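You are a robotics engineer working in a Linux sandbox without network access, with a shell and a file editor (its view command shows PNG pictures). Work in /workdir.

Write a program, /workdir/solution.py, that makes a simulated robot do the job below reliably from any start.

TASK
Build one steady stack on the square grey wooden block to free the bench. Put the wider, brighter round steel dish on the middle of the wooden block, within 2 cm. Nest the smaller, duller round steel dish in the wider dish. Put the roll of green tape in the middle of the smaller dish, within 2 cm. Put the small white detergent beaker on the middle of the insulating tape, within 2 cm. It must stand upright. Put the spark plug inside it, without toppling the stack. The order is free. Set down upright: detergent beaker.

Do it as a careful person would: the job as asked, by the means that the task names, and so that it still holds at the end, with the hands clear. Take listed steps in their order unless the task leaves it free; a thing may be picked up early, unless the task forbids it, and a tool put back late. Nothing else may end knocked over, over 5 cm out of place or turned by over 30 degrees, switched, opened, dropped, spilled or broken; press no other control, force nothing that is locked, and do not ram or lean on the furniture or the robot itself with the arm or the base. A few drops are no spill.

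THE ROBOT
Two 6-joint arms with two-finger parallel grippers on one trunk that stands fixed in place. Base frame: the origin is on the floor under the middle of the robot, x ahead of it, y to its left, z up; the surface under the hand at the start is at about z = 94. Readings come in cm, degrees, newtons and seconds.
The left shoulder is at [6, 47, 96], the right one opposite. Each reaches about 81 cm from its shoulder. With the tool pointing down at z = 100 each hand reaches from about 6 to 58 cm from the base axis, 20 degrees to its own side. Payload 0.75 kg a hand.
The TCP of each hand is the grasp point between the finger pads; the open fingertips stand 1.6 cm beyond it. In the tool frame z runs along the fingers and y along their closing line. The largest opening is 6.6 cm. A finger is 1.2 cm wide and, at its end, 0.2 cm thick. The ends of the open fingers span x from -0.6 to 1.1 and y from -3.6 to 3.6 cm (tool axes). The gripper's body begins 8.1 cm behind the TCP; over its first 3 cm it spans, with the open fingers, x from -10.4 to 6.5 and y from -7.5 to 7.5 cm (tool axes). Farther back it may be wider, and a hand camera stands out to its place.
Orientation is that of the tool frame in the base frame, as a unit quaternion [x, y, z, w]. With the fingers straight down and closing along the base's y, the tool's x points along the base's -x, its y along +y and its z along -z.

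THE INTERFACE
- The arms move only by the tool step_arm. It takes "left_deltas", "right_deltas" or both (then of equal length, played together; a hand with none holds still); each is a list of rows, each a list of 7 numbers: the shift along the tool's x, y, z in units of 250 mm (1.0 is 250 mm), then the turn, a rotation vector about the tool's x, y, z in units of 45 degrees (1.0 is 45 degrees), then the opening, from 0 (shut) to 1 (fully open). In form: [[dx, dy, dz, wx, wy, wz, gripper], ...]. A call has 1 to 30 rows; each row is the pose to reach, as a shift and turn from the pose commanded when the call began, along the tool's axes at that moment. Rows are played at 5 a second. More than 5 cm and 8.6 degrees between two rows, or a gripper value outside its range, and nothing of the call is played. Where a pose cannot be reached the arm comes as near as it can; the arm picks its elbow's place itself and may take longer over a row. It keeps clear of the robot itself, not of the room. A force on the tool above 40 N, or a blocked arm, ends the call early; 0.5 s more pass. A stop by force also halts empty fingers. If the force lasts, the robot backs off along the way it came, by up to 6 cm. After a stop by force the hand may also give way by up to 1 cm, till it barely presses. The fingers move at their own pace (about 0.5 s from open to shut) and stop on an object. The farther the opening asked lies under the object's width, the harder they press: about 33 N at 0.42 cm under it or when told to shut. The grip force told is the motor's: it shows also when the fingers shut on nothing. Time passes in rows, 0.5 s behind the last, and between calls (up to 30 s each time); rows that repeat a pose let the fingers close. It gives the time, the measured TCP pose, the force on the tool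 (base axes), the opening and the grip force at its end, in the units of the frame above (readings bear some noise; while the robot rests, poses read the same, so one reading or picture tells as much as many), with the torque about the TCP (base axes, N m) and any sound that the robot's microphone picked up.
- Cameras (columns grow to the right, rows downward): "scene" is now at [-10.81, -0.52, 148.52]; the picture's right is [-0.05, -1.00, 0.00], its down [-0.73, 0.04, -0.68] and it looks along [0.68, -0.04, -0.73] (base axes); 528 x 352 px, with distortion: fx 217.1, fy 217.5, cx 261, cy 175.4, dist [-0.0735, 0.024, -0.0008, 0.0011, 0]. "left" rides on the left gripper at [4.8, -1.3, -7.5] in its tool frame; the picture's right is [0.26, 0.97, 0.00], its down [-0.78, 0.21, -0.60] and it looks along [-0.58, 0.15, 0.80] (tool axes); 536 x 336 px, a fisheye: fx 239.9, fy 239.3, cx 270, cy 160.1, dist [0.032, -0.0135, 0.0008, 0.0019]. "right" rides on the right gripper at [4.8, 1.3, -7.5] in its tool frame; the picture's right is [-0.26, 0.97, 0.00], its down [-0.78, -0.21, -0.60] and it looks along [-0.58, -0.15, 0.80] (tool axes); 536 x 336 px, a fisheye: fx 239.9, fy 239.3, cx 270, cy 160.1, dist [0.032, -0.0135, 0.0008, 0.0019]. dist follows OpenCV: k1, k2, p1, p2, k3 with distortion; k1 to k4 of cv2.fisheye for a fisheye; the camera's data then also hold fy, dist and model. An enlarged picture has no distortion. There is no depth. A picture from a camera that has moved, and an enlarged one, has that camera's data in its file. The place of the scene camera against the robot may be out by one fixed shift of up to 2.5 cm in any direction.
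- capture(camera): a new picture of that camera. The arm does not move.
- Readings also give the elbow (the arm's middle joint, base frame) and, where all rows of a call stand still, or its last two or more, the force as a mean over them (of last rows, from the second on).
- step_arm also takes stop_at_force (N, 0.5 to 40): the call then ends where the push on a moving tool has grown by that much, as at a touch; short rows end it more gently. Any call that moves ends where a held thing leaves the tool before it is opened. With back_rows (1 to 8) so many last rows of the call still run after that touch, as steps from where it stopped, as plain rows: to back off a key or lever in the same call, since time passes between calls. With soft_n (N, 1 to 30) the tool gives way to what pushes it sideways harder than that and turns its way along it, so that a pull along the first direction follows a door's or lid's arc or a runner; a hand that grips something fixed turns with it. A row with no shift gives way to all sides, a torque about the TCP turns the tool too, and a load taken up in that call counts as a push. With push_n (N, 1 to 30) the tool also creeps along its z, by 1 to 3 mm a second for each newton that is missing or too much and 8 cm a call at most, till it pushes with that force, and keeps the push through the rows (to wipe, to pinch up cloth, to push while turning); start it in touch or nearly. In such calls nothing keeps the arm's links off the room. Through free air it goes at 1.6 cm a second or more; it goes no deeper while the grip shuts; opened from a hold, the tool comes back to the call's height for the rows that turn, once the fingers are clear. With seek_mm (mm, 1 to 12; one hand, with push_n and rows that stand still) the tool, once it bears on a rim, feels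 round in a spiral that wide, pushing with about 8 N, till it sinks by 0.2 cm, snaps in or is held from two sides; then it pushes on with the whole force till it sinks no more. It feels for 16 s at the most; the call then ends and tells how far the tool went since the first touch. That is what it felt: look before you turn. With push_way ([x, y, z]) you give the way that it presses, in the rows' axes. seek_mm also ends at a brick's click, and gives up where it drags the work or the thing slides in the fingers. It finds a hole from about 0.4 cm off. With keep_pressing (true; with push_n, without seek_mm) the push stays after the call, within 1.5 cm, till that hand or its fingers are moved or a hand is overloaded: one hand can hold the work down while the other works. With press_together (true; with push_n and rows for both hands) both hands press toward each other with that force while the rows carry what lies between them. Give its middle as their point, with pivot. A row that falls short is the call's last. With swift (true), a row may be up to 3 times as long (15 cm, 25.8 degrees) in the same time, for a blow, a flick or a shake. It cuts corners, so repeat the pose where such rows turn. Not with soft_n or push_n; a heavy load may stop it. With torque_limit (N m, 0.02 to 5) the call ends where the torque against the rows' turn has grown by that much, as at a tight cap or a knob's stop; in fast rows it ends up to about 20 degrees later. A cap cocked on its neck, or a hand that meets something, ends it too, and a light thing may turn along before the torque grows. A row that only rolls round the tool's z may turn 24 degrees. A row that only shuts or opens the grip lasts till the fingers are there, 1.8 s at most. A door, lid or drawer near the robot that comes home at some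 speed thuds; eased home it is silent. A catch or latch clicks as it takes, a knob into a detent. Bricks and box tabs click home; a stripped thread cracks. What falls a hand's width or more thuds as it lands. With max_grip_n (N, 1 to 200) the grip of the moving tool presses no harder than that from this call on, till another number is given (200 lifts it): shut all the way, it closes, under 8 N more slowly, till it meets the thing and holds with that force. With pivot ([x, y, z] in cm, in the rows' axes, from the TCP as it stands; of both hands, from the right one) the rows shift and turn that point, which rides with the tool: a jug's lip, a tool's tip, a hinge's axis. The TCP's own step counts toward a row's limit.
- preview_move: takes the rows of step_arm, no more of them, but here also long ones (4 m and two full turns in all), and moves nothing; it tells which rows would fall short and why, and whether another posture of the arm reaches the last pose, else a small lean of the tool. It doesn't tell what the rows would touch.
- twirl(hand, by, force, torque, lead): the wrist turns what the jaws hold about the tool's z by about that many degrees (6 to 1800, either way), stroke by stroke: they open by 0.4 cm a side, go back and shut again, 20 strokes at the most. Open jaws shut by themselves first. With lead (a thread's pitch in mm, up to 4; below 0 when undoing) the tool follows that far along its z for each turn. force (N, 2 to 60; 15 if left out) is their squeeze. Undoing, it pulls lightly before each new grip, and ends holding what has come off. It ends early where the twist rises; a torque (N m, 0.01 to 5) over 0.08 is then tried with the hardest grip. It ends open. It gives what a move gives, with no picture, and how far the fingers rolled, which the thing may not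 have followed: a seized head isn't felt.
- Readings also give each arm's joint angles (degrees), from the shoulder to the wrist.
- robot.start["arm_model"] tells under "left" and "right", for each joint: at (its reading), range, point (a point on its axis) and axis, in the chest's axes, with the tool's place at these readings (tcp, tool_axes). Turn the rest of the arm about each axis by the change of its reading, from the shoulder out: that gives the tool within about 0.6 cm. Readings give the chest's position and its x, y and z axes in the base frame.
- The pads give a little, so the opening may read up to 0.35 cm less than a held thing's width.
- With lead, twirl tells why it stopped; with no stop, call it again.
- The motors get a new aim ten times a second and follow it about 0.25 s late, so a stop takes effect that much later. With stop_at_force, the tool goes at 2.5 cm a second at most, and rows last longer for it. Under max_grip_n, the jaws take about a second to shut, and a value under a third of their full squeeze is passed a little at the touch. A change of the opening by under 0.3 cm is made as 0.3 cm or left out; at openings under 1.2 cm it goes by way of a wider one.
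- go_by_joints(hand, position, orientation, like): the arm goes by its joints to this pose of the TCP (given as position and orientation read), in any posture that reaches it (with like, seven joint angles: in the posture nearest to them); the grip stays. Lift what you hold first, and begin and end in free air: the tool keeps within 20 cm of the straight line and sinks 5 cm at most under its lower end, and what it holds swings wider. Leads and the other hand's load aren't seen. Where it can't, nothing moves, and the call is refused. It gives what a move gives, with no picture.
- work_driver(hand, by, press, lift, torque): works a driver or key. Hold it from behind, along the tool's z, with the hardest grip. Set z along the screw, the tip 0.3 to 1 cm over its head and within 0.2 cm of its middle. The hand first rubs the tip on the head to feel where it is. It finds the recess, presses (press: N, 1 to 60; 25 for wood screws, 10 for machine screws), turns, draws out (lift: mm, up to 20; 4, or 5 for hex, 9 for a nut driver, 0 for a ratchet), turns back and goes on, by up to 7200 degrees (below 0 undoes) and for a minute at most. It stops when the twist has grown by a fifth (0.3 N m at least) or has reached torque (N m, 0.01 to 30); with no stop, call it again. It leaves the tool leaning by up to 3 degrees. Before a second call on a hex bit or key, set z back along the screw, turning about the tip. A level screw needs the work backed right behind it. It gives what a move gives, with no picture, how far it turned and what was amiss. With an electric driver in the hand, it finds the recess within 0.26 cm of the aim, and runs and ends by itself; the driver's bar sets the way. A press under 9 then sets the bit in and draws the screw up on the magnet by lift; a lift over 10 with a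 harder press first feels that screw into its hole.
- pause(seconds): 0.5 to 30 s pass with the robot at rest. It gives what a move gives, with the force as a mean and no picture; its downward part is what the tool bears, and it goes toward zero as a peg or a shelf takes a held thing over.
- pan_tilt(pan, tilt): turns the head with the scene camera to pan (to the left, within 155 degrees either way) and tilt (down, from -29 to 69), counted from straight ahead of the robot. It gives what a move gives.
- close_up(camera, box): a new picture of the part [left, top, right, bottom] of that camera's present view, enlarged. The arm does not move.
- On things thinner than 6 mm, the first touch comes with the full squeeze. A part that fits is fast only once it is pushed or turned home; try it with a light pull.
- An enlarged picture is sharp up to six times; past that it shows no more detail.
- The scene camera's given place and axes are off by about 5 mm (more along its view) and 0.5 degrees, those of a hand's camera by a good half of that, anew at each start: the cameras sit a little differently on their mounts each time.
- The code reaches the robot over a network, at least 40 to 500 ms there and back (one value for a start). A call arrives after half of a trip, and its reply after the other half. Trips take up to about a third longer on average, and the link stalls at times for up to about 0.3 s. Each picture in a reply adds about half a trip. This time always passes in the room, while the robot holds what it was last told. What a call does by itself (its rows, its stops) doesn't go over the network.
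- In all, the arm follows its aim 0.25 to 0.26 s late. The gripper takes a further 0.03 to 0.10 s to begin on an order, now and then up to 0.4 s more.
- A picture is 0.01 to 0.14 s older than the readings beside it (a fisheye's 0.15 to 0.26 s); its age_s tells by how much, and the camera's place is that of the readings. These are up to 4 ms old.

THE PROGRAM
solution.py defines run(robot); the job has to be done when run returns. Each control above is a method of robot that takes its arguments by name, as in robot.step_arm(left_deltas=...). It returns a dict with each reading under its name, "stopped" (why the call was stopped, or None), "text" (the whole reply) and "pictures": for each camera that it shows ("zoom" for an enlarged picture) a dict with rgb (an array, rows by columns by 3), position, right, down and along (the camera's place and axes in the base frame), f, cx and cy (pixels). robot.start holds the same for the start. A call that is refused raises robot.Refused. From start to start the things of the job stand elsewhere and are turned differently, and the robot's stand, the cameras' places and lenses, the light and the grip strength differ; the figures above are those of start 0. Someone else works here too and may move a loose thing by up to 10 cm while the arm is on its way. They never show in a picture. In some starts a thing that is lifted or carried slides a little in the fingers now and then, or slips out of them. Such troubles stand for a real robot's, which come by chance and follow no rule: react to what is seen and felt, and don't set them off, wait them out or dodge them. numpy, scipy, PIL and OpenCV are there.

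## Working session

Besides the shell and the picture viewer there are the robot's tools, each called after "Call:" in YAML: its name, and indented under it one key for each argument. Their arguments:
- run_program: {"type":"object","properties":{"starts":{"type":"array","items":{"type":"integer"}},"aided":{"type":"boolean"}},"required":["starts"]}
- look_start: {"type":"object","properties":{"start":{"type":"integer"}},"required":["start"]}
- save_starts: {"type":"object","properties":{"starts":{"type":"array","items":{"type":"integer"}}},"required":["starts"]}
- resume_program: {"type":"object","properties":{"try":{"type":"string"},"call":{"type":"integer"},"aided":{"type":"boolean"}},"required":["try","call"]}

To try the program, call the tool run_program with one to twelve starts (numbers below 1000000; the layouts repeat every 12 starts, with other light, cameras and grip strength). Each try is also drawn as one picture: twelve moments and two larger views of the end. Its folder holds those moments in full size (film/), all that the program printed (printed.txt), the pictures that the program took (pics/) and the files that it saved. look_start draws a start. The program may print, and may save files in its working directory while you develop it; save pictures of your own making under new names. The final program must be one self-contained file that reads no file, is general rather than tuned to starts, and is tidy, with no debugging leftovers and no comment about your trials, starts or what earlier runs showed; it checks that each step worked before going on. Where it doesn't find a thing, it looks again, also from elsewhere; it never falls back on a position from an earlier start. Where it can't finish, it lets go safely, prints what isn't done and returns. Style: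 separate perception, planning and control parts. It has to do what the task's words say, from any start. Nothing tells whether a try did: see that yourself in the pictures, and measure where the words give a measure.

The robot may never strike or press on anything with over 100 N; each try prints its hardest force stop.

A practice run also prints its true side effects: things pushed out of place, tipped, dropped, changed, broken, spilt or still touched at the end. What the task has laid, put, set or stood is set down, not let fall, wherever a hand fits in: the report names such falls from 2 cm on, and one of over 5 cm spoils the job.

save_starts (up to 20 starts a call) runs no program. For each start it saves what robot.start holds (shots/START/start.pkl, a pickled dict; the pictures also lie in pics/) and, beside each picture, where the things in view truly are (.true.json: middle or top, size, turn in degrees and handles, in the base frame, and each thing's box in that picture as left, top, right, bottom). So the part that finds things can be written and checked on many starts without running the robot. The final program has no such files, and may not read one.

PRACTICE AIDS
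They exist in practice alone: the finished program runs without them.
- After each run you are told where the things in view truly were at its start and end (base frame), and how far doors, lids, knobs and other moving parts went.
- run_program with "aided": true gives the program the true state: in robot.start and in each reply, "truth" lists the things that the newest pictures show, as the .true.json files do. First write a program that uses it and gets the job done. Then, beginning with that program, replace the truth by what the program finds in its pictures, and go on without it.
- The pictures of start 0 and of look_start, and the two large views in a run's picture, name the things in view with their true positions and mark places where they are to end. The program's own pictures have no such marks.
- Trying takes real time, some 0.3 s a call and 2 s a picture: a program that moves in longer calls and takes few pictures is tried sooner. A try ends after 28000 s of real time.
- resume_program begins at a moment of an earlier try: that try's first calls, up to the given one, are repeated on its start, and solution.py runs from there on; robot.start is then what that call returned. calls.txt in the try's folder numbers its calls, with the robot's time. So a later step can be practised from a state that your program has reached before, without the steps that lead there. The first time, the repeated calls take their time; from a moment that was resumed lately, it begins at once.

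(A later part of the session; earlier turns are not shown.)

```bash
cd /workdir && f=runs/018_start154/log.txt; grep -v '^  c' $f | grep -E '^#|spark|!!|==' | cut -c1-140 | sed -n '1,26p'; echo ...; tail -22 $f | cut -c1-150 | sed -E 's/ trail [^]]*\]//'; echo; grep -B9 -A3 'DROP' runs/018_start148/log.txt | cut -c1-170
```

```text
   ? spark plug level z94 0.41 at [77.  8. 95.] err[ 22.44 -24.09  -0.04] tilt90/0 6s
#1 scan 
     spark plug [77.1   8.47 95.16] 0.50 err[ 22.3  -23.83  -0.04] tilt90/0
#2 look c10 4.2s jump [ 2.18  1.48 -0.06  5.12 -2.48 -2.68]
     - spark  0.12@1.00 err[ 22.3  -23.83  -0.04] tilt90/0
#3 look c12 2.2s jump [ 0.32  0.17  0.2   0.58  0.59 -0.18]
#4 look c15 2.8s jump [ 0.1   1.14 -0.09  0.5   1.75 -1.3 ]
     - spark  0.25@1.00 err[ 22.3  -23.83  -0.04] tilt90/0
#5 look c17 2.9s jump [-0.07  0.09 -0.01  0.13  0.74 -0.36]
     - spark  0.12@1.00 err[ 22.3  -23.83  -0.04] tilt90/0
#6 look c20 1.9s jump [-0.01 -0.02 -0.02 -0.43  0.06  0.02]
     - spark  0.12@1.00 err[ 22.3  -23.83  -0.04] tilt90/0
!! lost spark plug
   ? spark plug level z94 0.42 at [85.  3. 95.] err[ 30.3  -29.07  -0.04] tilt90/0 2s
#7 look c22 2.0s jump [-0.06  0.01 -0.05 -0.    0.26  0.08]
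     + spark  0.44@1.00 err[ 30.35 -29.09  -0.04] tilt90/0
== pick wide dish left OnTop cost 1.2 q [-56.  53.  38. -23.  60.  61.] grasp [-7.05  0.97  3.61] [ 0.15 -0.53 -0.83]
#8 look c24 2.2s jump [-0.89  0.03 -0.16  0.43  0.39 -0.57]
#9 look c28 1.7s jump [-0.06 -0.01 -0.03  0.07 -0.09  0.01]
#10 look c33 2.2s jump [ 0.01  0.    0.01 -0.04 -0.02  0.03]
== place wide dish OnTop
#11 look c35 2.3s jump [-0.02  0.11  0.01 -0.26  0.23  0.2 ]
#12 look c39 2.6s jump [ 0.16  0.14 -0.01  0.47 -0.41 -0.33]
#13 look c42 2.0s jump [ 0.    0.02 -0.02 -0.03  0.1   0.02]
#14 look c44 2.3s jump [ 0.01  0.03 -0.02 -0.04  0.08  0.05]
#15 look c48 2.4s jump [ 0.01  0.05 -0.11 -0.39 -0.09 -0.15]
...
  c109 t209 l to [ 37.81  30.75 113.07] miss [-0.01  0.06  0.23] 0.6 F[12. -2.  9.] w5.42 
  c110 t211 l to [ 37.81  30.75 113.07] miss [-0.05 -0.05  0.06] 0.3 F[-1. -1.  2.] w5.42 
#37 look c111 2.5s jump [-0.   -0.03  0.02  0.41  0.03 -0.03]
     + wide d 0.88@0.44 err[1.92 1.81 0.  ] tilt0/0
     + small  0.77@0.74 err[1.97 1.69 0.05] tilt0/0
     + tape 0.90@0.64 err[1.95 1.76 0.05] tilt0/0
     H beaker 0.85@0.71 err[ 2.01  1.56 -0.01] tilt0/1 grasp [ 0.04 -0.19  6.9 ] [ 0.19 -0.48 -0.86]
  c112 t214 l to [ 37.79  30.77 111.1 ] miss [-0.02 -0.01  0.01] 0.3 F[14. -4.  8.] w5.42 
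#38 look c113 2.2s jump [ 0.09  0.01 -0.08  0.39  0.55  0.01]
     + wide d 0.84@0.46 err[1.9  1.78 0.  ] tilt0/0
     + small  0.82@0.73 err[1.96 1.68 0.05] tilt0/0
     + tape 0.83@0.51 err[1.92 1.79 0.05] tilt0/0
     H beaker 0.85@0.70 err[ 2.07  1.57 -0.08] tilt1/1 grasp [ 0.05 -0.17  6.85] [ 0.18 -0.48 -0.86]
  c114 t217 l to [ 37.78  30.82 109.4 ] miss [-0.03  0.05  0.1 ] 0.2 F[12. -4.  8.] w5.42 
  c115 grip (6.6,) w6.6 f0.0 moved [-0.03  0.02 -0.01] F[11. -4.  7.] 
  c116 t222 l to [ 36.42  34.26 115.49] miss [-0.11  0.06  0.07] 0.3 F[ 0. -2. -9.] w6.6 
#39 look c117 1.8s jump [ 0.01  0.    0.08 -0.68 -0.34 -0.2 ]
     + wooden 0.78@0.43 err[1.95 1.87 0.  ] tilt0/0
     + wide d 0.89@0.55 err[1.93 1.75 0.  ] tilt0/0
     + small  0.67@0.75 err[1.98 1.66 0.05] tilt0/0
     + tape 0.90@0.39 err[1.97 1.74 0.05] tilt0/0
     + beaker 0.90@1.00 err[ 2.02  1.69 -0.05] tilt0/0

     + spark  0.57@0.73 err[ 0.6   1.35 -0.04] tilt90/0
== place tape OnTop
  c94 t174 l to [ 45.93  21.42 107.55] miss [-0.05  0.03  0.1 ] 0.5 F[-16.  14. -11.] w1.39 trail [ 0.3 -0.1  0.2  0.3 -0.1  0.1] 
#29 look c95 1.8s jump [ 0.06 -0.02  0.04  0.37  0.13 -0.03]
     + wide d 0.85@0.30 err[0.7  1.27 0.  ] tilt0/0
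     + small  0.89@0.38 err[0.57 1.17 0.05] tilt0/0
     H tape 0.82@0.60 err[0.72 1.3  0.  ] tilt0/1 grasp [0.9  2.25 2.24] [-0.01 -0.   -1.  ]
     + beaker 0.95@0.69 err[ 0.56  1.36 -0.05] tilt0/0
     + spark  0.60@0.20 err[ 0.63  1.39 -0.04] tilt90/0
!! DROP (3, 'skim', 0.9) [ 35.38  15.58 107.81]
!! setback dropped (3, 'skim', 0.9)
  c98 t181 l to [ 35.08  15.27 107.54] miss [0.3  0.31 0.28] 0.5 F[-0.  1. -6.] w0.0 trail [0. 0. 0. 0. 0. 0.] 
  c99 grip (0.0,) w0.0 f25.4 moved [0. 0. 0.] F[-0.  1. -6.] 
```

```bash
cd /workdir && f=runs/018_start144/log.txt; sed -n '/== pick spark/,$p' $f | grep -E '!!|==|H spark|\? ' | cut -c1-150 | sed -E 's/  +/ /g' | head -75
```

```text
== pick spark plug left Inside cost 3.2 q [-56. 23. 88. 18. 43. 138.] grasp [-0.56 0. 2.76] [ 0.88 -0. -0.47]
 H spark 0.66@0.77 err[-0.16 1.62 0.11] tilt94/3 grasp [-0.39 -0.08 2.6 ] [ 0.89 0.02 -0.46]
== place spark plug Inside
 H spark 0.71@0.75 err[-0.15 1.57 -0.01] tilt9/82 grasp [-0.39 -0.09 2.59] [ 0.89 0.02 -0.46]
 H spark 0.74@0.61 err[-0.08 1.59 0.05] tilt16/75 grasp [-0.4 -0.08 2.63] [ 0.88 0.02 -0.47]
!! setback the spark plug has shifted in the hand
== place spark plug Inside
 H spark 0.70@0.76 err[-0.06 1.58 0.17] tilt91/8 grasp [-0.4 -0.09 2.6 ] [ 0.88 0.02 -0.47]
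 H spark 0.71@0.76 err[-0.13 1.57 0.2 ] tilt90/6 grasp [-0.38 -0.11 2.58] [ 0.88 0.02 -0.47]
 H spark 0.67@0.76 err[-0.22 1.68 0.04] tilt89/6 grasp [-0.4 -0.07 2.64] [ 0.88 0.01 -0.48]
!! lost spark plug
 ? inside False False 
 ? inside False False 
 ? inside False False 
 ? spark plug level z94 0.56 at [34. 11. 95.] err[-0.21 1.68 0.16] tilt90/30 3s
== pick spark plug left Inside cost 3.1 q [ -43. 19. 94. -28. 49. -121.] grasp [-0.56 0. 2.76] [ 0.88 -0. -0.47]
 H spark 0.71@0.78 err[-0.05 1.67 0.13] tilt93/29 grasp [-0.31 -0.07 2.81] [ 0.89 0.01 -0.45]
== place spark plug Inside
 H spark 0.73@0.77 err[-0.12 1.55 0.06] tilt8/83 grasp [-0.31 -0.07 2.85] [ 0.88 0.01 -0.47]
!! setback the spark plug has shifted in the hand
== place spark plug Inside
 H spark 0.68@0.75 err[-0.09 1.71 0.31] tilt87/23 grasp [-0.42 0.03 2.9 ] [ 0.85 -0.02 -0.53]
 H spark 0.68@0.77 err[-0.13 1.68 0.14] tilt90/24 grasp [-0.38 0.02 2.91] [ 0.85 -0.01 -0.53]
 H spark 0.64@0.78 err[-0.05 1.71 0.18] tilt90/24 grasp [-0.35 0. 2.89] [ 0.85 -0.01 -0.53]
!! lost spark plug
 ? inside False False 
 ? inside False False 
 ? inside False False 
 ? spark plug level z94 0.54 at [34. 10. 95.] err[-0.17 1.67 0.16] tilt90/30 3s
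 ? spark plug loose z94 0.57 at [34. 10. 95.] err[-0.14 1.62 0.02] tilt93/30 3s
== pick spark plug left Inside cost 3.1 q [ -42. 20. 93. -29. 49. -119.] grasp [-0.56 0. 2.76] [ 0.88 -0. -0.47]
 H spark 0.68@0.78 err[-0.16 1.67 0. ] tilt93/29 grasp [-0.44 -0.08 2.8 ] [ 0.88 -0. -0.47]
== place spark plug Inside
 H spark 0.70@0.78 err[-0.1 1.61 0.15] tilt91/26 grasp [-0.41 -0.03 2.81] [ 0.89 0. -0.46]
 H spark 0.70@0.78 err[-0.06 1.7 0.16] tilt90/26 grasp [-0.39 -0.05 2.78] [ 0.89 0. -0.46]
 H spark 0.61@0.78 err[-0.11 1.68 0.19] tilt90/26 grasp [-0.37 -0.08 2.77] [ 0.89 0. -0.46]
!! lost spark plug
 ? inside False False 
 ? inside False False 
 ? inside False False 
 ? spark plug level z94 0.54 at [34. 11. 95.] err[-0.18 1.67 0.16] tilt90/30 3s
 ? spark plug loose z94 0.60 at [34. 11. 95.] err[-0.17 1.65 0.21] tilt92/30 2s
== pick spark plug left Inside cost 3.1 q [ -42. 20. 92. -29. 50. -117.] grasp [-0.56 0. 2.76] [ 0.88 -0. -0.47]
 H spark 0.66@0.77 err[-0.15 1.66 0.1 ] tilt93/31 grasp [-0.47 -0.05 2.74] [ 0.88 0.01 -0.47]
== place spark plug Inside
!! setback the left arm stopped early: stopped in row 4 (left hand): the held thing left the tool; the commanded pose is now the measured one
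!! lost spark plug
 ? inside False False 
 ? inside False False 
 ? inside False False 
 ? spark plug level z94 0.66 at [33. 14. 95.] err[-0.13 1.61 0.16] tilt90/90 3s
== pick spark plug left Inside cost 3.1 q [ -41. 16. 95. -21. 55. -125.] grasp [-0.67 0. 2.68] [ 0.94 -0. -0.34]
!! setback the left arm stopped early: stopped in row 6 (left hand): the held thing left the tool; the commanded pose is now the measured one
!! lost spark plug
 ? spark plug level z94 0.66 at [33. 15. 95.] err[-0.13 1.73 0.16] tilt90/90 3s
== pick spark plug left Inside cost 3.1 q [ -41. 15. 96. -20. 55. -125.] grasp [-0.67 0. 2.68] [ 0.94 -0. -0.34]
 H spark 0.81@0.78 err[-0.1 1.74 0.2 ] tilt93/92 grasp [-0.63 0.03 2.77] [ 0.95 0.02 -0.32]
== place spark plug Inside
 H spark 0.70@0.78 err[-0.25 1.65 0.06] tilt15/89 grasp [-0.67 -0.01 2.75] [ 0.93 0.02 -0.36]
 H spark 0.67@0.65 err[-0.23 1.6 0.17] tilt22/89 grasp [-0.66 -0.01 2.79] [ 0.93 0.02 -0.36]
 H spark 0.75@0.42 err[-0.24 1.63 0.18] tilt25/89 grasp [-0.58 -0.04 2.85] [ 0.93 0.02 -0.38]
!! lost spark plug
 ? inside True (np.float64(0.3730337723077152), 1.0) err[-0.29 1.62 -0.3 ] tilt27/89
```

```bash
cd /workdir && ls && wc -l src/*.py && cat build.sh
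```

```text
__pycache__
build.sh
dev
inj.sh
pics
runs
shots
solution.py
src
start0
  113 src/a_geometry.py
  300 src/b_models.py
  532 src/c_perception.py
  423 src/d_planning.py
  181 src/e_control.py
  431 src/f_task.py
 1980 total
#!/bin/bash
# build.sh [debug]
cd /workdir; cat src/*.py > solution.py
[ "$1" = debug ] && cat dev/debug.py >> solution.py
python3 -m py_compile solution.py && wc -l solution.py
```

```bash
cd /workdir && cat src/f_task.py
```

```text
# ============================================================================
# Task
# ============================================================================

class Impasse(Exception):
    """The job cannot be taken any further."""


class Explorer:
    """Moves the arms about the bench and keeps the scene up to date with what the cameras show."""

    def __init__(self, robot):
        link = Link(robot)
        self.arms = [Arm(link, hand) for hand in ("left", "right")]
        self.head = Head(link)
        self.scene = Scene()
        self.planner = Planner(self.scene, self.arms)
        self.block = self.scene.things[0]
        self.move = None

    def load(self, arm):
        """Points on what an arm holds, in its tool frame, or None."""
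        if self.scene.held is not None and self.move.arm is arm:
            return transform(inverse(self.move.grasp.pose), self.scene.held.shape.skin)
        return None

    def travel(self, arm, joints):
        """Take an arm to a posture, over everything that is in the way, with the other one parked."""
        if joints is not arm.PARKED:
            self.park(other for other in self.arms if other is not arm)
        load = self.load(arm)
        route = self.planner.route(arm.kinematics, arm.joints, joints, max(arm.opening, arm.width), load)
        arm.follow(route, 3.6 if load is None else 2.4)

    def park(self, arms):
        for arm in arms:
            if np.abs(arm.joints - arm.PARKED)[:3].max() > 12:
                self.travel(arm, arm.PARKED)

    def look(self, arm):
        """Take a hand picture; update the load, the arm's error and the things. Gives those seen."""
        covariance = arm.kinematics.predict(arm.joints)
        view, loaded = arm.view(), self.load(arm) is not None
        if loaded:
            self._check_load(view)
        mount = inverse(arm.pose) @ view.pose
        seen, information = self.scene.register(view, Prior(view.pose, covariance, origin(arm.pose)))
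        if len(seen) >= 2 or any(arm.sighted or thing.sightings for thing in seen):
            arm.kinematics.correct(view.pose @ inverse(mount), information)
            arm.sighted = True
            for other in self.arms:
                if not other.sighted:
                    other.kinematics.stand_beside(arm.kinematics)
        for thing in self.scene.standing() if arm.sighted else []:
            if thing in seen:
                self.scene.confirm(thing)
            elif self.scene.denies(view, thing):
                thing.confirmed = False
        if loaded:
            self.scene.held.pose = arm.pose @ inverse(self.move.grasp.pose)
        return view, seen

    def _check_load(self, view):
        """Measure how the load sits in the fingers, and leave it out of the picture."""
        move, held = self.move, self.scene.held
        held.pose, move.looks = move.arm.pose @ inverse(move.grasp.pose), move.looks + 1
        if self.scene.track(view, held, move.arm.pose @ shift(Gripper.TIP), fresh=move.looks == 1):
            move.grasp = replace(move.grasp, pose=inverse(held.pose) @ move.arm.pose)
            move.unseen = 0
        else:
            move.unseen += 1
            if move.unseen <= 2 or not move.grasp.fits(move.arm.width):
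                raise Setback(f"the {held.name} is not seen in the hand")
        view.hide(held.skin())

    def watch(self, arm, thing):
        """Make sure from where the hand is that a thing is in its place, and that nothing near has moved.

        Gives what is seen of the thing's pile.
        """
        view, seen = self.look(arm)
        pile, others = self.scene.pile(thing), self.scene.standing()
        glimpsed = [other for other in pile if other in self.scene.in_view(view)]
        if glimpsed and all(support(view, other, others)[0] < other.proof for other in glimpsed):
            thing.confirmed = False
        for other in others:
            if ((other.suspect or other is thing and not thing.confirmed) and norm(other.place - thing.place) < 16
                    and other.on_bench() and self.scene.pile(other) == [other]):
                before = other.place
                if self.scene.find(view, other, before, 13) and norm(other.place - before) > 1:
                    raise Setback(f"the {other.name} has moved")
        return [other for other in pile if other in seen and thing.confirmed]

    def nearest_arm(self, point):
        if self.scene.held is not None:
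            return self.move.arm
        return min(self.arms, key=lambda arm: norm(point - arm.kinematics.shoulder) - 16 * arm.sighted)

    def look_at(self, arm, point, distance):
        if self.load(arm) is None:
            arm.opening = Gripper.OPEN
        self.travel(arm, self.planner.viewpoint(arm.kinematics, point, distance, self.load(arm)))
        return self.look(arm)

    def acquaint(self, arm, point):
        """Calibrate an arm on the confirmed things that stand nearest to a point."""
        landmarks = sorted((t.place for t in self.scene.standing() if t.confirmed), key=lambda p: norm(p - point))
        for count, distance in ((3, 28), (2, 24), (5, 28)):
            if landmarks and not arm.sighted:
                self.look_at(arm, np.mean(landmarks[:count], axis=0), distance)

    def survey(self, point, distance=28, about=None):
        """Look down on a point with a hand; drop the beliefs it disproves and seek the missing things."""
        arm = self.nearest_arm(point)
        if any(other.sighted for other in self.arms):
            self.acquaint(arm, point)
        view, _ = self.look_at(arm, point, distance)
        for thing in self.scene.standing():
            if arm.sighted and not thing.confirmed and (thing is about or self.scene.denies(view, thing)):
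                self.scene.refute(thing)
        for thing in self.scene.missing():
            self.scene.find(view, thing, point, 19 + 3 * thing.shape.radius)

    def scan(self, pan):
        """Search a head picture for the missing things."""
        self.park(self.arms)
        view = self.head.view(pan, self.arms)
        for _ in range(2):
            for thing in self.scene.missing():
                around = (view.aim(), 55) if self.block.pose is None else (self.block.place, 48)
                self.scene.find(view, thing, *around)
            expected = view.pose
            self.scene.register(view, Prior.within(view.pose, (0.2, 0.2, 0.8, 0.3, 0.3, 0.1)))
            self.head.correction = view.pose @ inverse(expected) @ self.head.correction

    def sweep(self, angle):
        """Survey the bench beside the middle of the known things."""
        known = [thing for thing in self.scene.standing() if thing.confirmed] or self.scene.standing()
        if known:
            middle = np.mean([thing.place for thing in known], axis=0) * (1, 1, 0) + BENCH_Z * Z
            swing = turn(Z, angle, self.nearest_arm(middle).kinematics.shoulder)
            self.survey(transform(swing, middle[None])[0])

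    def locate(self, wanted, looks):
        """Take further looks, each a (method, angle), until the wanted things are confirmed."""
        def lacking():
            return [thing for thing in wanted if not thing.confirmed and thing is not self.scene.held]

        def verify():
            for thing, distance in product(wanted, (22, 26)):
                if thing in lacking() and thing.pose is not None:
                    self.survey(thing.place, distance, about=thing)

        verify()
        for thing in wanted:
            if thing in lacking() and thing.last_pose is not None:
                self.survey(origin(thing.last_pose) * (1, 1, 0) + BENCH_Z * Z)
                verify()
        for method, angle in looks:
            if lacking():
                method(angle)
                verify()
        return not lacking()


class Handler(Explorer):
    """Picks things up and sets them down, checking each step with the hand's camera."""

    def pick(self, move):
        arm, thing, grasp = move.arm, move.thing, move.grasp
        self.move, arm.opening = move, grasp.opening
        move.pickup, move.floor = thing.pose @ grasp.pose, thing.skin()[:, 2].min()
        self.travel(arm, arm.kinematics.inverse(arm.kinematics.eased(backed_off(move.pickup, HOVER))))
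        for _ in range(2):
            if thing not in self.watch(arm, thing):
                self.scene.refute(thing)
                raise Setback(f"the {thing.name} is not seen in its place")
            arm.reach(backed_off(thing.pose @ grasp.pose, APPROACH), within=0.25)
        arm.glide(thing.pose @ grasp.pose, 0.7, free=False)
        arm.grip(0.0, grasp.force)
        if not grasp.fits(arm.width):
            self.scene.refute(thing)
            raise Setback(f"the fingers did not close on the {thing.name}")
        self.scene.held, move.pickup = thing, arm.pose
        move.grasp = replace(grasp, pose=inverse(thing.pose) @ arm.pose)
        arm.lift(4.0)
        self.look(arm)

    def placing(self):
        """Choose how to set the load down as it is now held: at its goal if that can be, or else aside.

        Gives which of the goal's options to take and the slack that it needs, or None.
        """
        move = self.move
        ready = move.goal.base is None or move.goal.base.confirmed
        for aside in (False, True) if ready and move.unseen < 2 and move.setbacks < 4 else (True,):
            move.goal = self.planner.aside(move.thing) if aside else move.goal
            for slack in (0.0, 0.3, 0.6):
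                costs = self.planner.place_costs(move.arm, move.thing, move.grasp, move.goal, slack)
                if np.isfinite(costs.min()):
                    return costs.argmin(), slack
        return None

    def carry(self, tool):
        """Bring the load over its place: low and from the side if there is room, or else from above.

        tool gives the hand's pose for a height of the load over its place.
        """
        arm = self.move.arm
        lead = self.planner.lead_in(arm, tool(SKIM), self.load(arm))
        if lead is None:
            self.travel(arm, arm.kinematics.inverse(arm.kinematics.eased(tool(HOVER + 1))))
        else:
            self.travel(arm, arm.kinematics.inverse(lead @ tool(SKIM)))
            self.look(arm)
            arm.reach(lead @ tool(SKIM), within=0.35)
            arm.glide(tool(SKIM), 1.5)

    def place(self):
        move, plan = self.move, self.placing()
        if plan is None or move.setbacks > 6:
            self.put_back()
            return
        arm, thing, goal, (choice, slack) = move.arm, move.thing, move.goal, plan

        def tool(height):
            return raised(goal.options(thing, move.grasp)[0][choice] @ move.grasp.pose, height)

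        def check():
            if goal.base is None:
                self.look(arm)
            assured = goal.base is None or self.watch(arm, goal.base)
            if not assured and not goal.base.confirmed:
                raise Setback(f"the {goal.base.name} is not seen in its place")
            if np.isinf(self.planner.place_costs(arm, thing, move.grasp, goal, slack + 0.4)[choice]):
                raise Setback(f"the {thing.name} has shifted in the hand")
            return assured

        self.carry(tool)
        assured = check()
        arm.reach(arm.kinematics.eased(tool(3.5)), within=0.2)
        if not check() and not assured and move.setbacks == 0:
            goal.base.confirmed = False
            raise Setback(f"the {goal.base.name} is hidden from the hand")
        for _ in range(3):
            arm.reach(tool(1.5), within=0.2)
            check()
            if arm.is_at(tool(1.5), 0.35):
                break
        self.leave(tool(-0.15), goal.release(move.grasp))

    def put_back(self):
        """Lower the load, as it hangs in the fingers, on to the place it came from."""
        move, arm = self.move, self.move.arm
        tool = raised(move.pickup, move.floor - transform(move.pickup, self.load(arm))[:, 2].min())
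        self.travel(arm, arm.kinematics.inverse(arm.kinematics.eased(raised(tool, HOVER))))
        self.leave(tool, move.grasp.opening)

    def leave(self, tool, opening):
        """Lower the hand to a pose, let go of the load, get clear and look at it."""
        move, arm = self.move, self.move.arm
        arm.glide(tool, 0.5, free=False)
        arm.release(opening)
        self.scene.held = None
        move.thing.expect(tool @ inverse(move.grasp.pose))
        move.thing.last_pose = move.thing.pose
        self.withdraw()
        self.move = None
        self.look(arm)

    def withdraw(self):
        """Take the hand up and away from what it was about to take or to leave."""
        arm = self.move.arm
        if self.scene.held is None:
            with suppress(OutOfReach):
                arm.glide(arm.kinematics.eased(backed_off(arm.pose, HOVER)))
                return
        arm.lift(HOVER)

    def regain(self):
        """After a setback in a move, find out whether the load is still in the hand, and get clear."""
        move, held = self.move, self.scene.held
        if move is None:
            return
        if held is None:
            self.planner.failed.append(move.pickup)
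        else:
            move.setbacks += 1
            move.arm.grip(0.0)
            held.pose = move.arm.pose @ inverse(move.grasp.pose)
            if not move.grasp.fits(move.arm.width):
                self.scene.held = None
                held.last_pose = raised(held.pose, BENCH_Z - held.skin()[:, 2].min())
                held.lose()
        if self.scene.held is None and move.arm.opening == 0:
            move.arm.release(move.grasp.release)
        try:
            if self.planner.is_low(move.arm.pose):
                self.withdraw()
        finally:
            self.move = None if self.scene.held is None else move


class Job(Handler):
    """Builds the stack from the bottom up, and repairs it where it is not as it should be."""

    STEPS = 32
    FRESH, SETTLED = 1.1, 1.7

    def __init__(self, robot):
        super().__init__(robot)
        self.pieces = self.scene.things[1:]
        self.cup, self.plug = self.pieces[-2:]
        self.goals = {thing: (Inside if thing is self.plug else OnTop)(base)
                      for base, thing in zip(self.scene.things, self.pieces)}
        self.hemmed_in = None
        self.cup_in_doubt = False
        self.looks = [(self.scan, 0), (self.sweep, 0), (self.sweep, 25), (self.sweep, -25), (self.scan, 30),
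                      (self.sweep, 48), (self.scan, -30), (self.sweep, -48)]

    def meets_goal(self, thing, within=SETTLED):
        goal = self.goals[thing]
        return {thing, goal.base} <= set(self.scene.standing()) and goal.met_by(thing, within)

    def stacked(self):
        """The things that are in their places, from the bottom up."""
        done = list(takewhile(self.meets_goal, self.pieces))
        return done if not done or self.meets_goal(done[-1], self.FRESH) else done[:-1]

    def next_move(self, stacked):
        """Clear the stack of what lies in it out of turn, or else add the next thing to it."""
        self.scene.widen_area()
        if self.meets_goal(self.plug):
            self.plug.lose()
            self.cup_in_doubt = True
        strays = [thing for thing in self.pieces[len(stacked) + 1:] if thing.confirmed
                  and (thing is self.hemmed_in or not thing.on_bench())]
        thing = max(strays, key=lambda stray: stray.place[2], default=self.pieces[len(stacked)])
        move = (self.planner.direct(thing, self.planner.aside(thing)) if strays
                else self.planner.move(thing, self.goals[thing]))
        if not np.isfinite(move.cost) and stacked and np.isfinite(
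                Planner(self.scene, self.arms, ignored=stacked).direct(thing, None).cost):
            self.hemmed_in = thing
            move = self.planner.direct(stacked[-1], self.planner.aside(stacked[-1]))
        if not np.isfinite(move.cost):
            raise Impasse(f"no hand can take the {thing.name} to its place")
        return move

    def get_bearings(self):
        """Find the things with the head, and then with a hand, which calibrates its arm on them."""
        looks = iter(self.looks)
        for method, angle in looks:
            method(angle)
            if any(arm.sighted for arm in self.arms):
                self.locate(self.scene.things, looks)
                return
        raise Impasse("the things of the job are not found")

    def peer_into_cup(self):
        """Look down into the beaker to see whether the plug is in it."""
        if self.plug.pose is not None:
            self.plug.lose()
        mouth = self.cup.place + self.cup.shape.height * Z
        for distance in (13, 17, 11):
            view, seen = self.look_at(self.nearest_arm(mouth), mouth, distance)
            if self.cup in seen and self.scene.find_inside(view, self.plug, self.cup):
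                break

    def take_stock(self):
        """Make sure of the stack and of the next thing; gives the things that are in their places."""
        if not any(arm.sighted for arm in self.arms):
            self.get_bearings()
        while True:
            wanted = self.scene.things[:len(self.stacked()) + 2]
            if self.cup_in_doubt and self.plug in wanted and self.locate(wanted[:-1], self.looks):
                self.cup_in_doubt = False
                self.peer_into_cup()
            if not self.locate(wanted, self.looks):
                raise Impasse("not found: " + ", ".join(t.name for t in wanted if not t.confirmed))
            if len(self.stacked()) + 1 < len(wanted) or len(wanted) == len(self.scene.things):
                return self.stacked()

    def advance(self):
        """Make one move; tell whether there is more to do."""
        if self.scene.held is None:
            stacked = self.take_stock()
            if len(stacked) == len(self.pieces):
                return False
            move = self.next_move(stacked)
            if not move.arm.sighted:
                self.acquaint(move.arm, move.thing.place)
                return True
            self.pick(move)
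        elif self.move.goal.base is not None:
            self.locate([self.move.goal.base], [])
        thing = self.move.thing
        self.cup_in_doubt |= isinstance(self.move.goal, Inside)
        self.place()
        if thing is self.hemmed_in:
            self.hemmed_in = None
        return True

    def retire(self):
        """Leave the hands empty and clear of the bench."""
        if self.scene.held is not None:
            self.put_back()
        self.park(self.arms)
        return False

    def persist(self, step, times):
        """Repeat a step while it has more to do, getting clear after each setback."""
        for _ in range(times):
            try:
                self.regain()
                if not step():
                    return
            except Setback as setback:
                print(f"Looking again: {setback}.")

    def run(self):
        try:
            self.persist(self.advance, self.STEPS)
        except Impasse as impasse:
            print(f"Stopping: {impasse}.")
        self.persist(self.retire, 4)
        undone = [thing.name for thing in self.pieces[len(list(takewhile(self.meets_goal, self.pieces))):]]
        print("Not in place: " + ", ".join(undone) + "." if undone else "The stack is complete.")


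def run(robot):
    Job(robot).run()
```

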